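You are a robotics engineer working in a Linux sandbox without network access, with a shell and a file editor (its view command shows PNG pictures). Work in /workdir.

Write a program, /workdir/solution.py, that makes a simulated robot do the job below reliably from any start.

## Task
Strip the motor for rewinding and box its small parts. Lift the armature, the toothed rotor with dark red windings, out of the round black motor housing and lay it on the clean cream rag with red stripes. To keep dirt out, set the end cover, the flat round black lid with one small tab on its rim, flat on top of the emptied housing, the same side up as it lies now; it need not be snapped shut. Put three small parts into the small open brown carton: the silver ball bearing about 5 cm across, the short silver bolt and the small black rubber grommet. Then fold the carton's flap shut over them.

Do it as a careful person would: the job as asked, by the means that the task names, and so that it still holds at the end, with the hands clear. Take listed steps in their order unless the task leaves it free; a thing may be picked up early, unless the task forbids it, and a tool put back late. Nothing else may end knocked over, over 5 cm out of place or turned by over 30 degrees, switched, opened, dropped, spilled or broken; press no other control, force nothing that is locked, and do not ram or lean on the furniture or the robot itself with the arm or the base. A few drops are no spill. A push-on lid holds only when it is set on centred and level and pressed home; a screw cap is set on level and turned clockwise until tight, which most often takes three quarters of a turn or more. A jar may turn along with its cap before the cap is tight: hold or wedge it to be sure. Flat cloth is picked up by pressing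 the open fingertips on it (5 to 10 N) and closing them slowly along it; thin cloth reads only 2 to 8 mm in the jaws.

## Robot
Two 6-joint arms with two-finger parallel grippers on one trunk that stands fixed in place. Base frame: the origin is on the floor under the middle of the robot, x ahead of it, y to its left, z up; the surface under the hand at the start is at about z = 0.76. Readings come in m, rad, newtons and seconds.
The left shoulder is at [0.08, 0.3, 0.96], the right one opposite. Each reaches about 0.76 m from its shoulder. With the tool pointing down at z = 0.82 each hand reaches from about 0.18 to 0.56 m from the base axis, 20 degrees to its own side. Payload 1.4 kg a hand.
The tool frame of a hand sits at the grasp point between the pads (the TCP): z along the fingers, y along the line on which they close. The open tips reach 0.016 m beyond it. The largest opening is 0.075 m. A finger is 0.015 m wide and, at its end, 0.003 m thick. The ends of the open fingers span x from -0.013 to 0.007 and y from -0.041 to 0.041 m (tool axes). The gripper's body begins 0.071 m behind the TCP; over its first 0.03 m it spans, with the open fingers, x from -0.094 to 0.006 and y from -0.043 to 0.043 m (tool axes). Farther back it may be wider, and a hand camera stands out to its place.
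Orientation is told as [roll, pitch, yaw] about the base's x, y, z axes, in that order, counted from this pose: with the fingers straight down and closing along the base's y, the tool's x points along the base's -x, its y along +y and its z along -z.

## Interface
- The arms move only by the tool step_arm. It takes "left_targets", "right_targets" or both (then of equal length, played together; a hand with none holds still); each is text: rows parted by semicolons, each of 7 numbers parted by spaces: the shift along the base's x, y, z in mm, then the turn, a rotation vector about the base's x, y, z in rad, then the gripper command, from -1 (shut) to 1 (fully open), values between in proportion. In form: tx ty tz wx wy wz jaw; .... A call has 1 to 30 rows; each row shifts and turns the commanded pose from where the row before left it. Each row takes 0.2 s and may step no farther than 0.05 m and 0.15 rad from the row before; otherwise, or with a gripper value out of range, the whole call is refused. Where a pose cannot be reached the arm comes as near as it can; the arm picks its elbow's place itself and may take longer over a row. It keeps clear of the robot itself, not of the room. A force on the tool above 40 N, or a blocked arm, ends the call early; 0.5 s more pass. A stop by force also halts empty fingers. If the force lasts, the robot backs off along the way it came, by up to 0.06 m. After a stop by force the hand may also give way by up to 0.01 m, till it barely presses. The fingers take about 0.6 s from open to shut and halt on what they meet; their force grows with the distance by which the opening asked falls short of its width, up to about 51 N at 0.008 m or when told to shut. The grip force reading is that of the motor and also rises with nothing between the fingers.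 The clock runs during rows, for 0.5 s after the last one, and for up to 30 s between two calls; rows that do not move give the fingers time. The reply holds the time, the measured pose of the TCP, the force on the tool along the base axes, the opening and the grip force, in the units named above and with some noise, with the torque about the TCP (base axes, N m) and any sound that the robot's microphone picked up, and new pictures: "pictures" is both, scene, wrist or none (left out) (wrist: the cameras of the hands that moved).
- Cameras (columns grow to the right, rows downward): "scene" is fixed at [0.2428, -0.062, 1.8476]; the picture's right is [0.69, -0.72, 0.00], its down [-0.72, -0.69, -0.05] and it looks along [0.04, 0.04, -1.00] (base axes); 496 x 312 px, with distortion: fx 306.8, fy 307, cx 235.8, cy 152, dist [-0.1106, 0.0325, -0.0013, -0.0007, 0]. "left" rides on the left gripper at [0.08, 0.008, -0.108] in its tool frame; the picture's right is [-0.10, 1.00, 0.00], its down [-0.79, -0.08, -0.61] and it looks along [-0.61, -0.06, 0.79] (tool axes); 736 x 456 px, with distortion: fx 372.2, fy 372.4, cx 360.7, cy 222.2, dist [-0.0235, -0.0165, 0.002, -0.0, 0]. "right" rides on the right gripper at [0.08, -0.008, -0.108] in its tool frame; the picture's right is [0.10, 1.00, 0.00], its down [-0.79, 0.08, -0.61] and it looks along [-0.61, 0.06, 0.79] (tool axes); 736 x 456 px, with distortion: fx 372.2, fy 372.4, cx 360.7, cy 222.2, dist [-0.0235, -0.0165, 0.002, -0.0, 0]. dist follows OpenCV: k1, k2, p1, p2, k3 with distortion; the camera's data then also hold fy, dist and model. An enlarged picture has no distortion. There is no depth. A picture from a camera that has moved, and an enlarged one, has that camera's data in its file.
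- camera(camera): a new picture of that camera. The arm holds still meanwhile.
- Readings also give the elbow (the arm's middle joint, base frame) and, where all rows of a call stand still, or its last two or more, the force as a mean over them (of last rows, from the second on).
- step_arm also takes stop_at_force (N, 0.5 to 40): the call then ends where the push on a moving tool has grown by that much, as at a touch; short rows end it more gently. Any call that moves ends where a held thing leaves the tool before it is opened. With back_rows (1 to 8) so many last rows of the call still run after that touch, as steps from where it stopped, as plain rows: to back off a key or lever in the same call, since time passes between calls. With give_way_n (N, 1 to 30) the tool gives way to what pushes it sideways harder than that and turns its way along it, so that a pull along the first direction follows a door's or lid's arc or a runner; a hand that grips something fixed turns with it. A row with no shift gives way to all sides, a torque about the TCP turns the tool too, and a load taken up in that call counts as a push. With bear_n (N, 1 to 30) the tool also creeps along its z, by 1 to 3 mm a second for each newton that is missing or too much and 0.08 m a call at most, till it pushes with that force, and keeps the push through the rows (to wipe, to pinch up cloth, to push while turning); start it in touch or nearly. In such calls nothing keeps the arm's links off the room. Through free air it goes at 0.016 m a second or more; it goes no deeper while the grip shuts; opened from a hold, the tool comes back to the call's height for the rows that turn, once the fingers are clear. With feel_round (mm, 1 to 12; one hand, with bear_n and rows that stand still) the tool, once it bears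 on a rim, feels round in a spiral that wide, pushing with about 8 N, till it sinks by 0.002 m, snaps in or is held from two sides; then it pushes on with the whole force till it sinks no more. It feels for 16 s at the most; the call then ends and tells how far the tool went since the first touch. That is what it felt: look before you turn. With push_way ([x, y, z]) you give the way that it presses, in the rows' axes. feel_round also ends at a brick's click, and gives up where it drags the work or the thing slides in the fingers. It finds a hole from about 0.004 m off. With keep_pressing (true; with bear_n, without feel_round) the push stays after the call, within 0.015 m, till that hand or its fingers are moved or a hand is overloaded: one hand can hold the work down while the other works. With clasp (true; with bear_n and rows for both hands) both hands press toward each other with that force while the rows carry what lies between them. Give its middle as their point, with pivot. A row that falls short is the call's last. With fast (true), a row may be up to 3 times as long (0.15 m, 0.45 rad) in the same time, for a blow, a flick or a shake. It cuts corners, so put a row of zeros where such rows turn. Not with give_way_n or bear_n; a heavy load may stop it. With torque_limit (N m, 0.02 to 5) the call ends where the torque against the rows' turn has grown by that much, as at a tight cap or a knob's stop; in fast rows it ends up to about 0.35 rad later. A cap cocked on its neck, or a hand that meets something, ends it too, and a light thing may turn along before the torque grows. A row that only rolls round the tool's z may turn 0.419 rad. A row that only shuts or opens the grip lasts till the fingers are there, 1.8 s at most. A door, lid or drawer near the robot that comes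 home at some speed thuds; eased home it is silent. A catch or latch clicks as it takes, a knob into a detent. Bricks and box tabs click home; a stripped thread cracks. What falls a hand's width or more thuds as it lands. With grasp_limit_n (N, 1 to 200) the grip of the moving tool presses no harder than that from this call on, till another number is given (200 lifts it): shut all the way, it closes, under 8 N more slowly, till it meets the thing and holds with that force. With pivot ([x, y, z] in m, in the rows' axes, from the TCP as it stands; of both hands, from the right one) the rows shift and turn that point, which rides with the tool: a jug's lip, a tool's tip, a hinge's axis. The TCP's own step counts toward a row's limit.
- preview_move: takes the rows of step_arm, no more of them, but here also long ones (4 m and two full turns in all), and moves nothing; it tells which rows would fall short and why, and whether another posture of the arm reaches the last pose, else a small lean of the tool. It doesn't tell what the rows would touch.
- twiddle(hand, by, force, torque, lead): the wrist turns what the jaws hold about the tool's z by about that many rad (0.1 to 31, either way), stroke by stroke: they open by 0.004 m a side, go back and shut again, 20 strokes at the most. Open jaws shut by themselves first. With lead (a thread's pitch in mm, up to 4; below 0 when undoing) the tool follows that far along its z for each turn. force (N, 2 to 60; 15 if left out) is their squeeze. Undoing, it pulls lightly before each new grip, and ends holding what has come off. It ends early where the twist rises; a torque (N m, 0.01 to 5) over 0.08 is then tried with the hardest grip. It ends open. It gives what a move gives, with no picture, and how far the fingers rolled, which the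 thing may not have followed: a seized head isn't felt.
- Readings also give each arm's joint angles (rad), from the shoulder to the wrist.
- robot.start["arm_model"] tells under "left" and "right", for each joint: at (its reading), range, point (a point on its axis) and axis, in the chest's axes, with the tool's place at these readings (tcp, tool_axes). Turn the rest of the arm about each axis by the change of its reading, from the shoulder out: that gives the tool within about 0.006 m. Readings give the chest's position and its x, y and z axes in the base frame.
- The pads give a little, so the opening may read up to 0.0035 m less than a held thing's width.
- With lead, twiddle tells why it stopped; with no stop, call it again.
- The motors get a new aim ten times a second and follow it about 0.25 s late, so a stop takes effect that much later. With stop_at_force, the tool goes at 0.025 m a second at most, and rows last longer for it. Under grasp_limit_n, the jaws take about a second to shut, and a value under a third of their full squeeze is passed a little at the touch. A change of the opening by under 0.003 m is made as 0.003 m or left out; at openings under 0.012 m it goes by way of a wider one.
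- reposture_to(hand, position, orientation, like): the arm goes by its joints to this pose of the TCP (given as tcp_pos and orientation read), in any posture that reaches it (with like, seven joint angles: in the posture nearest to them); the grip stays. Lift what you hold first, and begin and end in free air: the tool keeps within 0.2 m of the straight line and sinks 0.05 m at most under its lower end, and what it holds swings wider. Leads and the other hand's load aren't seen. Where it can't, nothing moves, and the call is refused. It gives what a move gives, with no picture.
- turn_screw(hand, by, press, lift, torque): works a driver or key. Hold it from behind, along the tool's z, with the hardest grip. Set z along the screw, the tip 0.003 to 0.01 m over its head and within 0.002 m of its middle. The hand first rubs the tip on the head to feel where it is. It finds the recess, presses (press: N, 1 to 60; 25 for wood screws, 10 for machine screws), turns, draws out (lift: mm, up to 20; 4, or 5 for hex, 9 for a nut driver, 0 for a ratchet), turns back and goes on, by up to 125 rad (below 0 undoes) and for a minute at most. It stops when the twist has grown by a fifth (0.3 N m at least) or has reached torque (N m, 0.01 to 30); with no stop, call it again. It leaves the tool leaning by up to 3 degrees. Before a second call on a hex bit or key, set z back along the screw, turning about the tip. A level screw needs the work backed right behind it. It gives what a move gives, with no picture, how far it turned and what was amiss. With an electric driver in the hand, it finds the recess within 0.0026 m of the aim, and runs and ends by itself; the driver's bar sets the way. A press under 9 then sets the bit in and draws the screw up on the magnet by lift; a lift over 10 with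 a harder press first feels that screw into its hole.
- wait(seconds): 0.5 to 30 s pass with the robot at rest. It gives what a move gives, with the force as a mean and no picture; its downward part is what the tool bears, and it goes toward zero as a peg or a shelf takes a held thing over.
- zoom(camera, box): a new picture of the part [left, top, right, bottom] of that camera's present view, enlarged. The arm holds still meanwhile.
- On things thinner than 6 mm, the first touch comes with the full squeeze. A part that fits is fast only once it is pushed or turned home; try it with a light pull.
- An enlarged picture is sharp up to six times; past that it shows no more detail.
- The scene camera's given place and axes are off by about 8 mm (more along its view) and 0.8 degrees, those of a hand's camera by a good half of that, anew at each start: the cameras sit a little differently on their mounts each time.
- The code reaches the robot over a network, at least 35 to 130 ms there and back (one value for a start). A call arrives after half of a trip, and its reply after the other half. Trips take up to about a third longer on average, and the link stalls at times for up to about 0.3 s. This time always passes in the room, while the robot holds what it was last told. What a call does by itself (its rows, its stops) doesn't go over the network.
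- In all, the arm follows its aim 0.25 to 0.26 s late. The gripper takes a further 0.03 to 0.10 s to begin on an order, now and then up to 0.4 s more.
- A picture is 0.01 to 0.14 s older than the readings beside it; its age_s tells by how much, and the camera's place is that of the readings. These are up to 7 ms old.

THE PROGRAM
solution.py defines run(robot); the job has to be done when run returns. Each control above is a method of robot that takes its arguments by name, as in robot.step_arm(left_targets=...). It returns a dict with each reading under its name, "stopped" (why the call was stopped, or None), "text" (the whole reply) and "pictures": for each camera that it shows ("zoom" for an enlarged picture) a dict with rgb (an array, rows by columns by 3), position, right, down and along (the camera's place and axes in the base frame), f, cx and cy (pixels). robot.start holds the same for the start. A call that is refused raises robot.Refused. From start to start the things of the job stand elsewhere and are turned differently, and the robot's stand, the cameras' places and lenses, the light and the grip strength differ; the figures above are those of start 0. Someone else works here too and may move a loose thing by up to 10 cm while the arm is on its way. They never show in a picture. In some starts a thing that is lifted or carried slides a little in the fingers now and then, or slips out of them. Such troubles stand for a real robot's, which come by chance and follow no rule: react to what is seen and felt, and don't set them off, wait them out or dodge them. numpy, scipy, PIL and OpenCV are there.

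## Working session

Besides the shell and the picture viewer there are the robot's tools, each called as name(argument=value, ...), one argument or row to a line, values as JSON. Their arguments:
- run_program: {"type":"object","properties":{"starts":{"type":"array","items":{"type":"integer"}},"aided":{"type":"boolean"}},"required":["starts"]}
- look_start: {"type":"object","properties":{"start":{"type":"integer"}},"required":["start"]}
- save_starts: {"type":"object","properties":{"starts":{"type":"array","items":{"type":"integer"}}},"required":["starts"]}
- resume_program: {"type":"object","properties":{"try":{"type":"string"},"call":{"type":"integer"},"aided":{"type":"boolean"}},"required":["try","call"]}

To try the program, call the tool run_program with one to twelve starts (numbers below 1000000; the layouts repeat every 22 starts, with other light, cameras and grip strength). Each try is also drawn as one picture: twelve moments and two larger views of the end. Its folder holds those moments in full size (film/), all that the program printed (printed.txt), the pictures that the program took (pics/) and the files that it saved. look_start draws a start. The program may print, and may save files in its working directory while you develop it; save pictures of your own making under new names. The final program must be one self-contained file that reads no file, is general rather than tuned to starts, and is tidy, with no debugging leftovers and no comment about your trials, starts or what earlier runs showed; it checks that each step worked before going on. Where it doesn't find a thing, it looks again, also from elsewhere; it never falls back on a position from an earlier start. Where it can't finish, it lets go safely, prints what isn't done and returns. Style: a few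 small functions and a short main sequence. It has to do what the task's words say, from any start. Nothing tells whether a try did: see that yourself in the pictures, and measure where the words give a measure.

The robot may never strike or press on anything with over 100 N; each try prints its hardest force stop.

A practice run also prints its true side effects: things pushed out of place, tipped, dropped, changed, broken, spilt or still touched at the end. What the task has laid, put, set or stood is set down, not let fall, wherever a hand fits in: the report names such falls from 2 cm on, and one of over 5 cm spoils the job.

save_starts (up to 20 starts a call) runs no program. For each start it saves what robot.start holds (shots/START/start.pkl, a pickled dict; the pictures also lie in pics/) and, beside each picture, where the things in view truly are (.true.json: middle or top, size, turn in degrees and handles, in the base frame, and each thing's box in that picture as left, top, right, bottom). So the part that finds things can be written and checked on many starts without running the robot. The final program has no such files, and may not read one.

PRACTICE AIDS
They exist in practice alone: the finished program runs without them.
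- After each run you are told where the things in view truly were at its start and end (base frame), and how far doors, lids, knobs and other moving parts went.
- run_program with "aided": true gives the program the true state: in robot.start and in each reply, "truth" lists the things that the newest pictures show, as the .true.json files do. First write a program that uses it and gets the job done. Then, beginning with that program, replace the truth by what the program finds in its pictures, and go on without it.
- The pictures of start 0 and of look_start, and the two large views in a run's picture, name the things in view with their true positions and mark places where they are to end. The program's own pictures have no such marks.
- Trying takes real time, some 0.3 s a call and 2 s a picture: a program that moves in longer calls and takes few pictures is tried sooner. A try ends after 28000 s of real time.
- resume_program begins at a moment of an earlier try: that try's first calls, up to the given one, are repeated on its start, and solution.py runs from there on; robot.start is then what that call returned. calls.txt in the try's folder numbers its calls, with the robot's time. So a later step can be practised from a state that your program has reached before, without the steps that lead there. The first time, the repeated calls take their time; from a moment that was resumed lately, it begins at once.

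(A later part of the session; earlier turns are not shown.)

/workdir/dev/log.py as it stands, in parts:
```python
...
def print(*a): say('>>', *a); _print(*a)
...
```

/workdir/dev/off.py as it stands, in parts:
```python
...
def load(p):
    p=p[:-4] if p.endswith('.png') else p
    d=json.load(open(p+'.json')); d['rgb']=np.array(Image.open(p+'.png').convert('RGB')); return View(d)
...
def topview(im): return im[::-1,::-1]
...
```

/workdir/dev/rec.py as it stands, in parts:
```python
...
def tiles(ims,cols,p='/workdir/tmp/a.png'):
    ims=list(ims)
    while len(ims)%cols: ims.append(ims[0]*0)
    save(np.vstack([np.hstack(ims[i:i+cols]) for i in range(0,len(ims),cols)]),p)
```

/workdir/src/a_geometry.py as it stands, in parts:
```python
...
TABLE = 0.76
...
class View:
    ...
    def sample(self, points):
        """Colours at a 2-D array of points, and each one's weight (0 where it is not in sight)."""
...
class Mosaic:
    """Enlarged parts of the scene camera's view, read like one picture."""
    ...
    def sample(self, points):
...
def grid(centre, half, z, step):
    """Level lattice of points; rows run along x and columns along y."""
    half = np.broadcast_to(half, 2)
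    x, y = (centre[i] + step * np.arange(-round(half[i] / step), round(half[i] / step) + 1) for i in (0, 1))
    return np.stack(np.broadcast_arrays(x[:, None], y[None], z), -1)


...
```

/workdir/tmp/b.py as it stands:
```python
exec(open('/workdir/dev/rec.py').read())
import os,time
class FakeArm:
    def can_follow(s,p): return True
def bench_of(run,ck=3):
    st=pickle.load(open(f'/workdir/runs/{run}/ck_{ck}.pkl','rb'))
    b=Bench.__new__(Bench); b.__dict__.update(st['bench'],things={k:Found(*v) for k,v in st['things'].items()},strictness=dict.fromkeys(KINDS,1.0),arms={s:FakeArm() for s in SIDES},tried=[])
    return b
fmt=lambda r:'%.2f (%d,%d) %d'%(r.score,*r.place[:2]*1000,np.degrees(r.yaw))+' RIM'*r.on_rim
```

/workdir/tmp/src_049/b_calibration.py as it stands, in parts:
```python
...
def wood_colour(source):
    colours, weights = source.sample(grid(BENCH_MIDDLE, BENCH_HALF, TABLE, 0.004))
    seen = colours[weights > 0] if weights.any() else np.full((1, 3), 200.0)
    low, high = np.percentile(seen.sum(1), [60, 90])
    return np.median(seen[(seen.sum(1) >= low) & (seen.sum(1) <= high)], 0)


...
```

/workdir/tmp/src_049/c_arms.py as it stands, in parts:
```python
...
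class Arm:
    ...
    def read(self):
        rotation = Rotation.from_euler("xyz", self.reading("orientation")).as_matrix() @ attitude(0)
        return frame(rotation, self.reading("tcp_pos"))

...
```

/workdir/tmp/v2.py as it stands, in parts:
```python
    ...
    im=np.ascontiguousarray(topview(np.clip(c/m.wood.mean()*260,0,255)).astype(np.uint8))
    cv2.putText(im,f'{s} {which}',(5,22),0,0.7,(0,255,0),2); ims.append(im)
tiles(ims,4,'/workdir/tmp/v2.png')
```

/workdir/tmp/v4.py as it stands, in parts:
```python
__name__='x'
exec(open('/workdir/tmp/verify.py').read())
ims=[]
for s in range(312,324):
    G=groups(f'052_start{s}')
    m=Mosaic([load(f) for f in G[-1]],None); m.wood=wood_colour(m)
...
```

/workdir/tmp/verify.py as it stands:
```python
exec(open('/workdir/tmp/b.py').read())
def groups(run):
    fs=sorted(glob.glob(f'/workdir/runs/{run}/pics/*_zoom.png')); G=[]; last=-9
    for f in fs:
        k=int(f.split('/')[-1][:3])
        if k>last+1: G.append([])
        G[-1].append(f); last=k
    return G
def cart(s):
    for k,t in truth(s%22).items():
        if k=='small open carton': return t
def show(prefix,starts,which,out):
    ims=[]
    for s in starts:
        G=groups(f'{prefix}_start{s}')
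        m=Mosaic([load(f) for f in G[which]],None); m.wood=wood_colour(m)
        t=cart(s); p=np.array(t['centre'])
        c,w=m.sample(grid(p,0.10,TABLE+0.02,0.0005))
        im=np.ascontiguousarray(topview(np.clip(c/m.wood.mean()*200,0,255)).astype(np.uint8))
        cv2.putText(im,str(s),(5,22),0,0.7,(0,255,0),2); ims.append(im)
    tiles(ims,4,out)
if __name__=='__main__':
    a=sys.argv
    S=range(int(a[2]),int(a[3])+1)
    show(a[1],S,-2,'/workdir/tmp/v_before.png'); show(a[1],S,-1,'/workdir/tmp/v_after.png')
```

View /workdir/tmp/v_before.png

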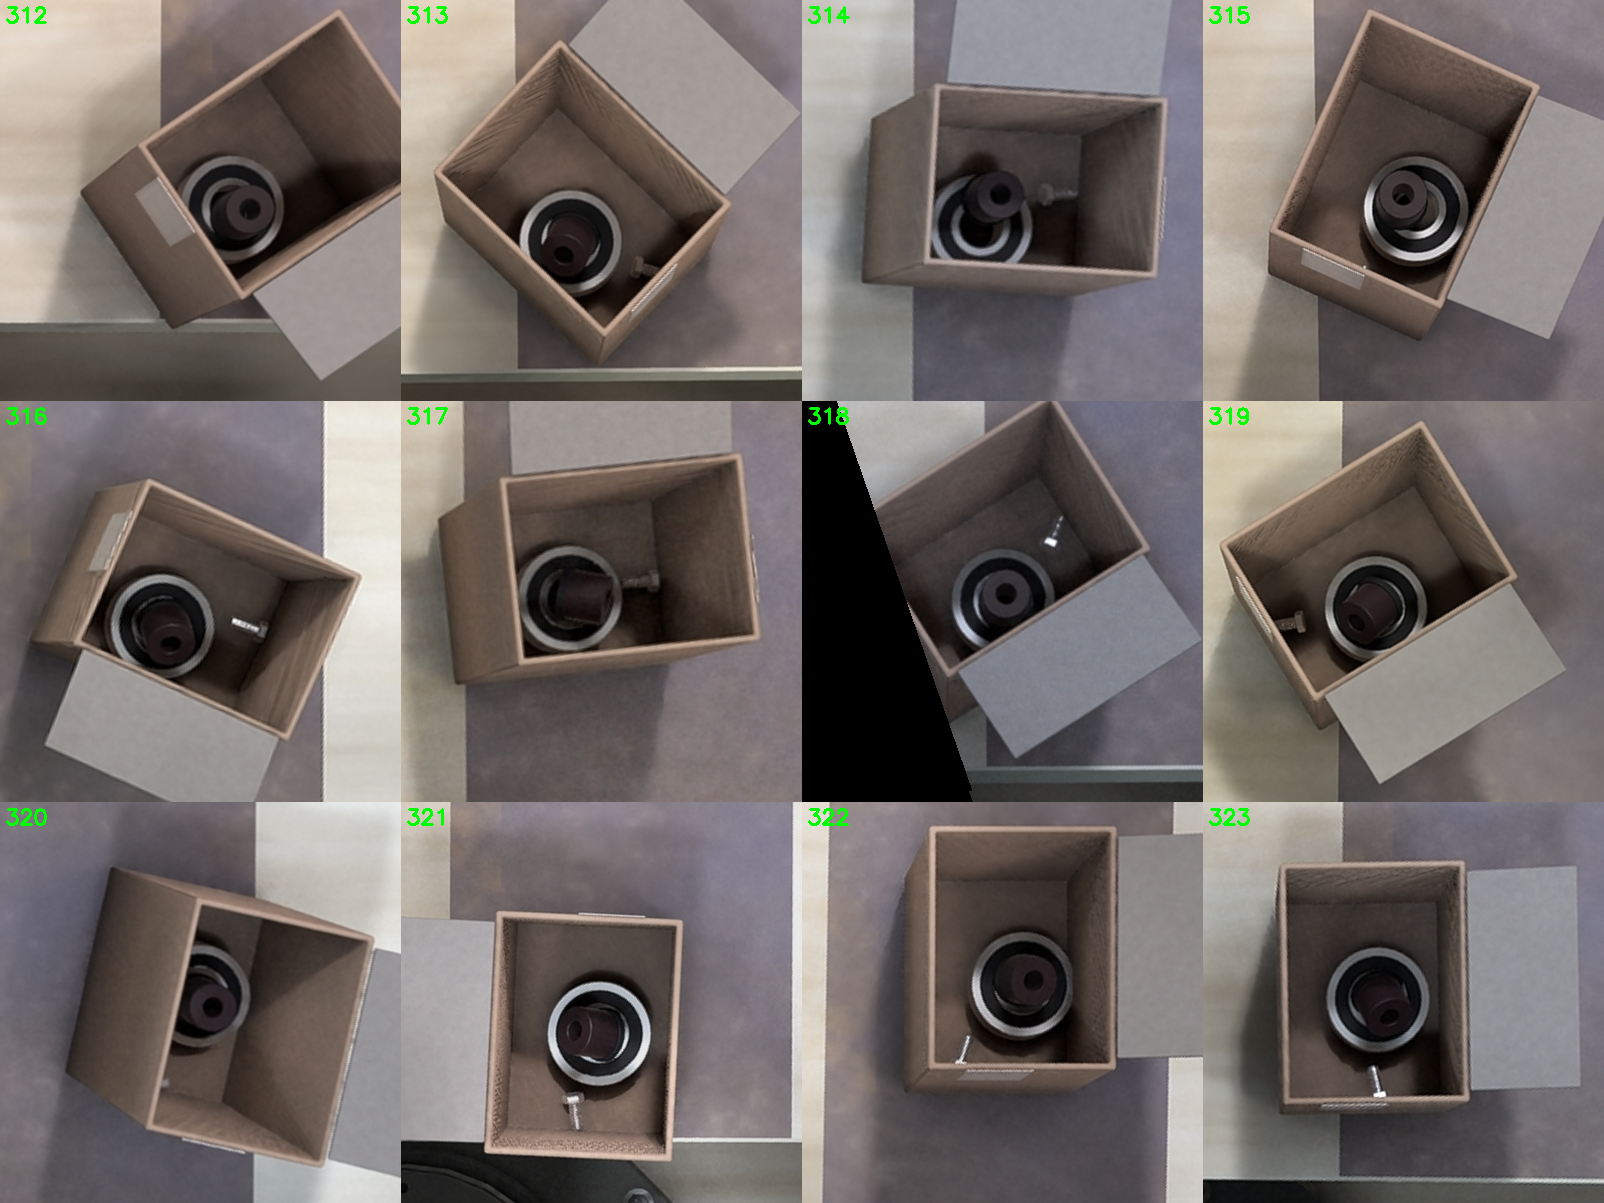

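View /workdir/tmp/v4.png

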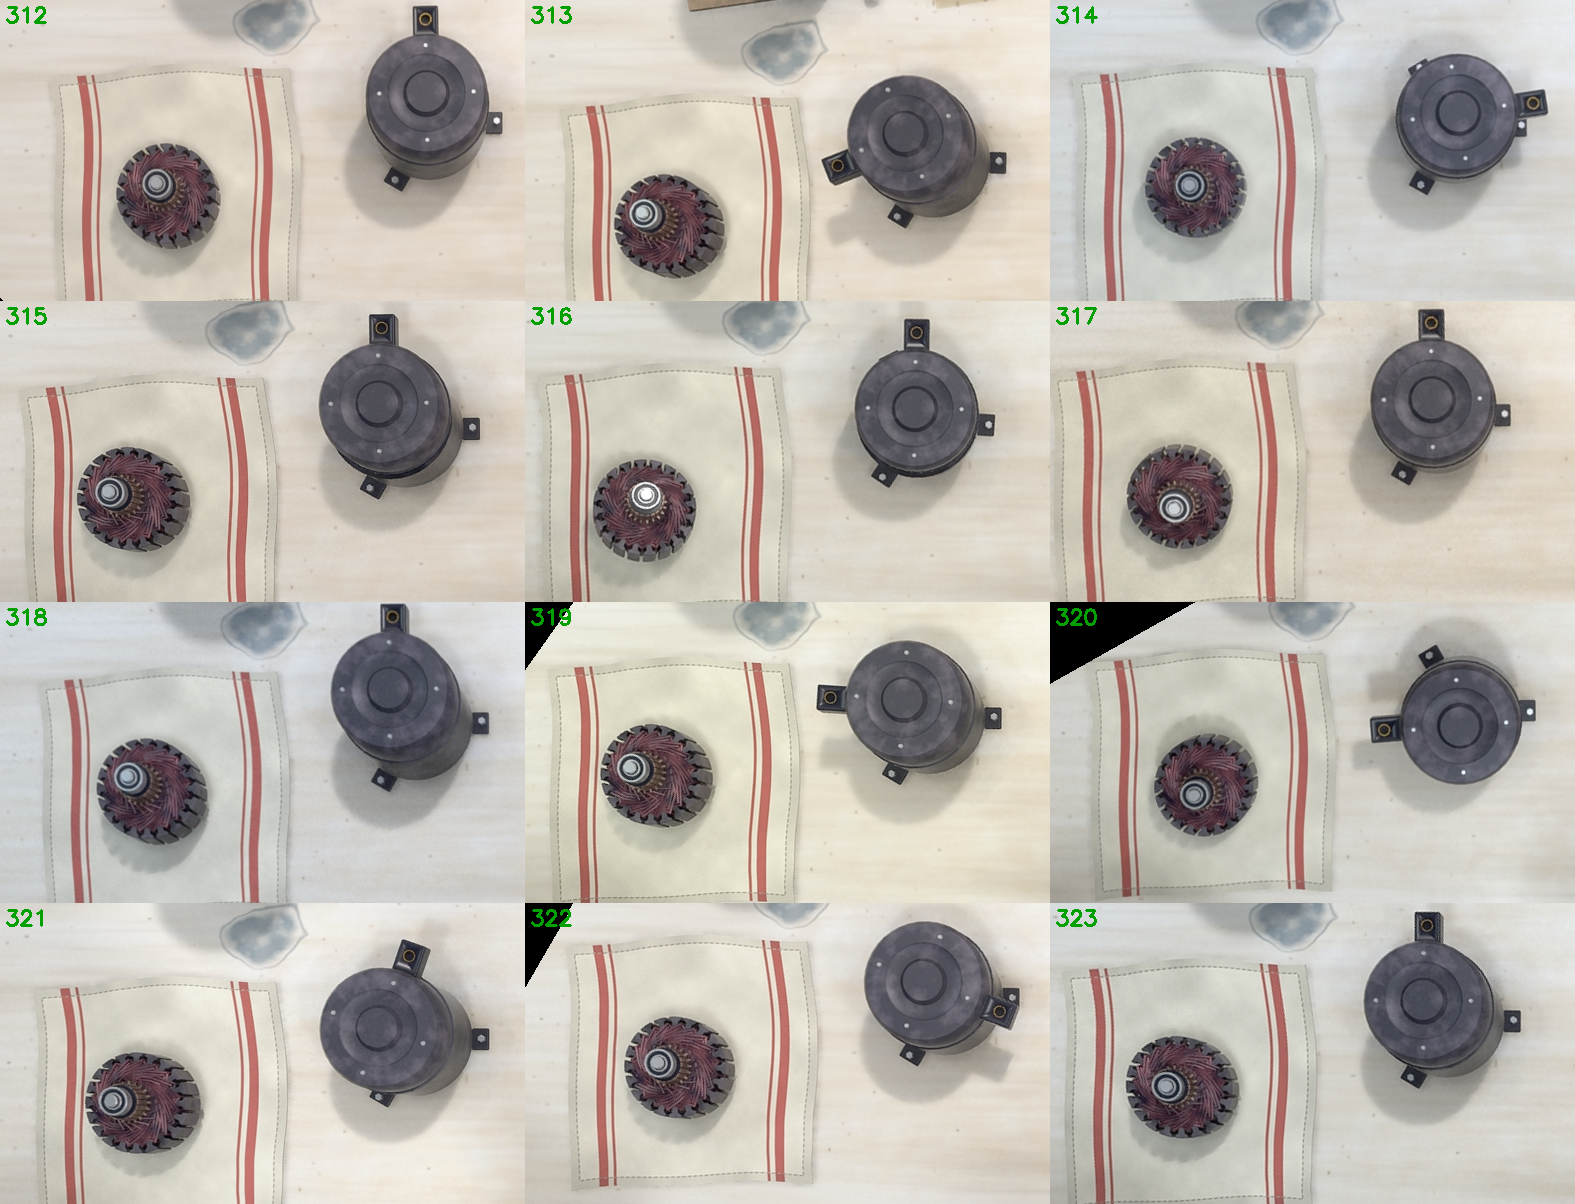

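```bash
cd /workdir && cat > tmp/v5.py <<'EOF'
__name__='x'
exec(open('/workdir/tmp/verify.py').read())
ims=[]
s=312
G=groups(f'052_start{s}'); print(len(G))
for which in (-4,-3,-2,-1):
    m=Mosaic([load(f) for f in G[which]],None); m.wood=wood_colour(m)
    c,w=m.sample(grid(np.array([0.42,0.05]),(0.16,0.29),TABLE+0.005,0.0007))
    im=np.ascontiguousarray(topview(np.clip((c/m.wood.mean())**0.7*220,0,255)).astype(np.uint8))
    cv2.putText(im,f'{s} {which}',(5,22),0,0.7,(0,160,0),2); ims.append(im)
tiles(ims,2,'/workdir/tmp/v5.png')
EOF
python tmp/v5.py; ls runs/052_start312/film; ls runs/052_start312/pics | grep -v zoom | grep png | tail -14 | tr '\n' ' '
```

```text
13
00_0s.png
01_28s.png
02_58s.png
03_87s.png
04_139s.png
05_178s.png
06_224s.png
07_278s.png
08_345s.png
09_429s.png
10_532s.png
11_629s.png
256_right.png 299_left.png 302_left.png 304_left.png 346_right.png 349_right.png 377_right.png 380_right.png 392_right.png 437_left.png 440_left.png 481_right.png 484_right.png 492_right.png 
```

View /workdir/tmp/v5.png

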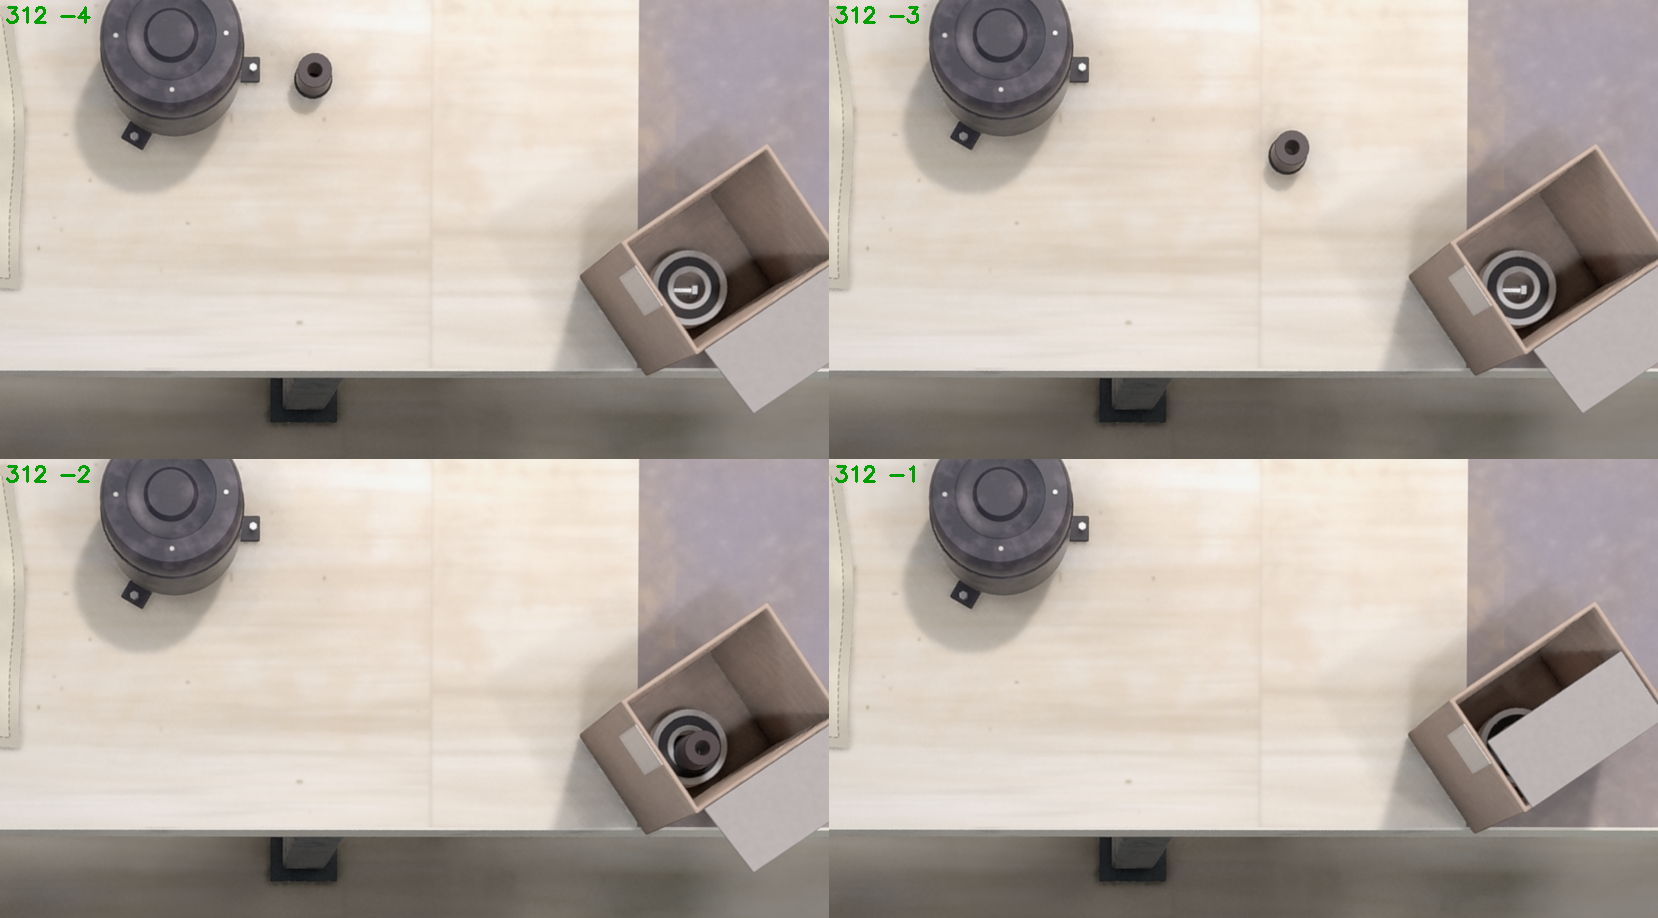

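View /workdir/runs/052_start312/film.png

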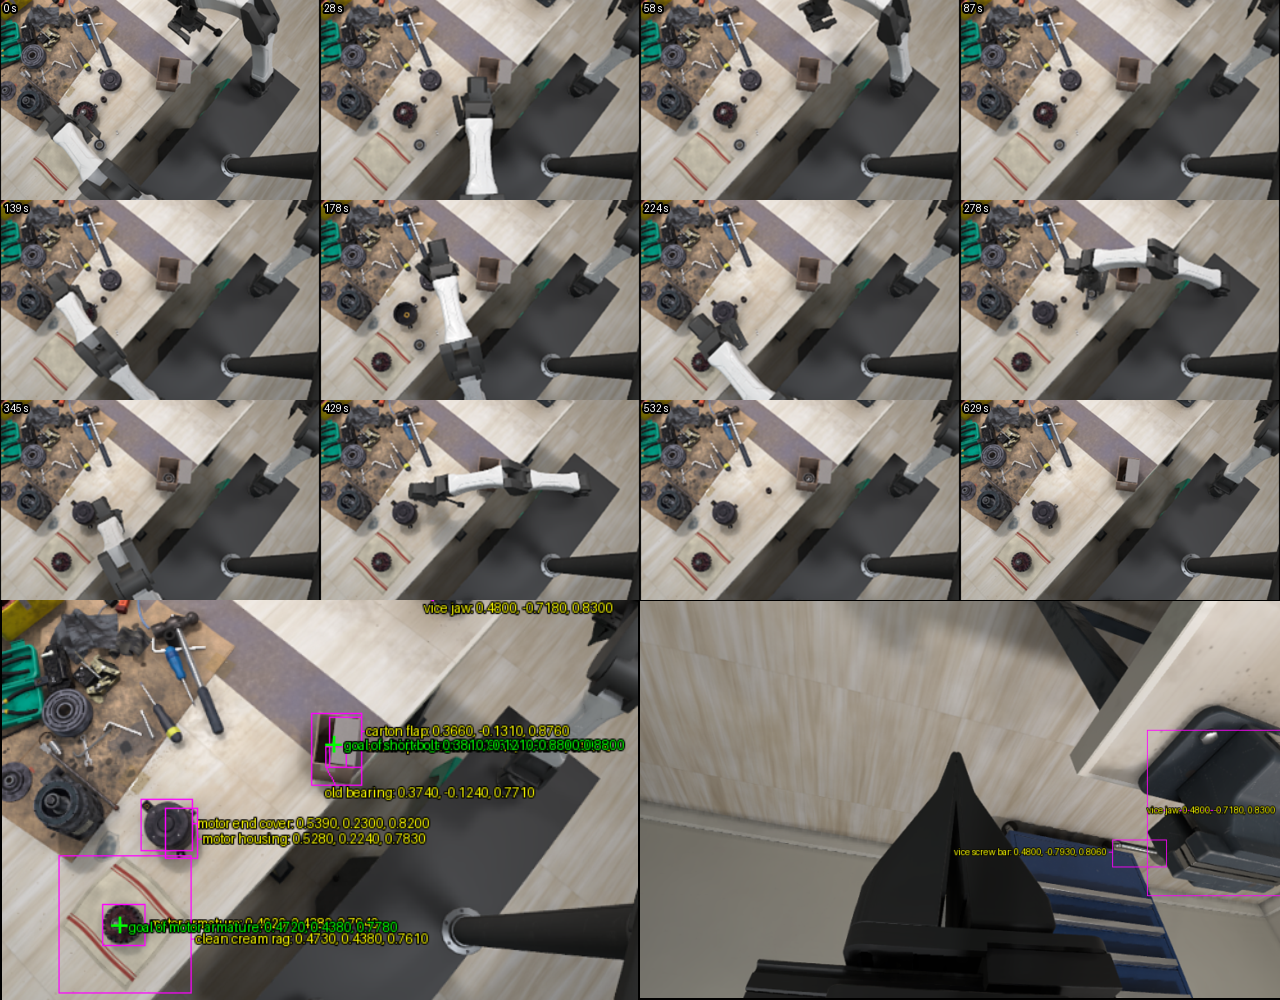

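```bash
cd /workdir && cat > tmp/v6.py <<'EOF'
__name__='x'
exec(open('/workdir/tmp/verify.py').read())
def story(s,out):
    ims=[]
    G=groups(f'052_start{s}')
    for k,g in enumerate(G):
        if len(g)<4: continue
        m=Mosaic([load(f) for f in g],None); m.wood=wood_colour(m)
        c,w=m.sample(grid(np.array([0.39,0.13]),(0.18,0.40),TABLE+0.01,0.0015))
        im=np.ascontiguousarray(topview(np.clip((c/m.wood.mean())**0.7*220,0,255)).astype(np.uint8))
        cv2.putText(im,f"{s} pic {g[0].split('/')[-1][:3]}",(5,22),0,0.6,(0,160,0),2); ims.append(im)
    tiles(ims,3,out)
for s in (313,316,319,320): story(s,f'/workdir/tmp/s{s}.png')
EOF
python tmp/v6.py
```

```text
(no output)
```

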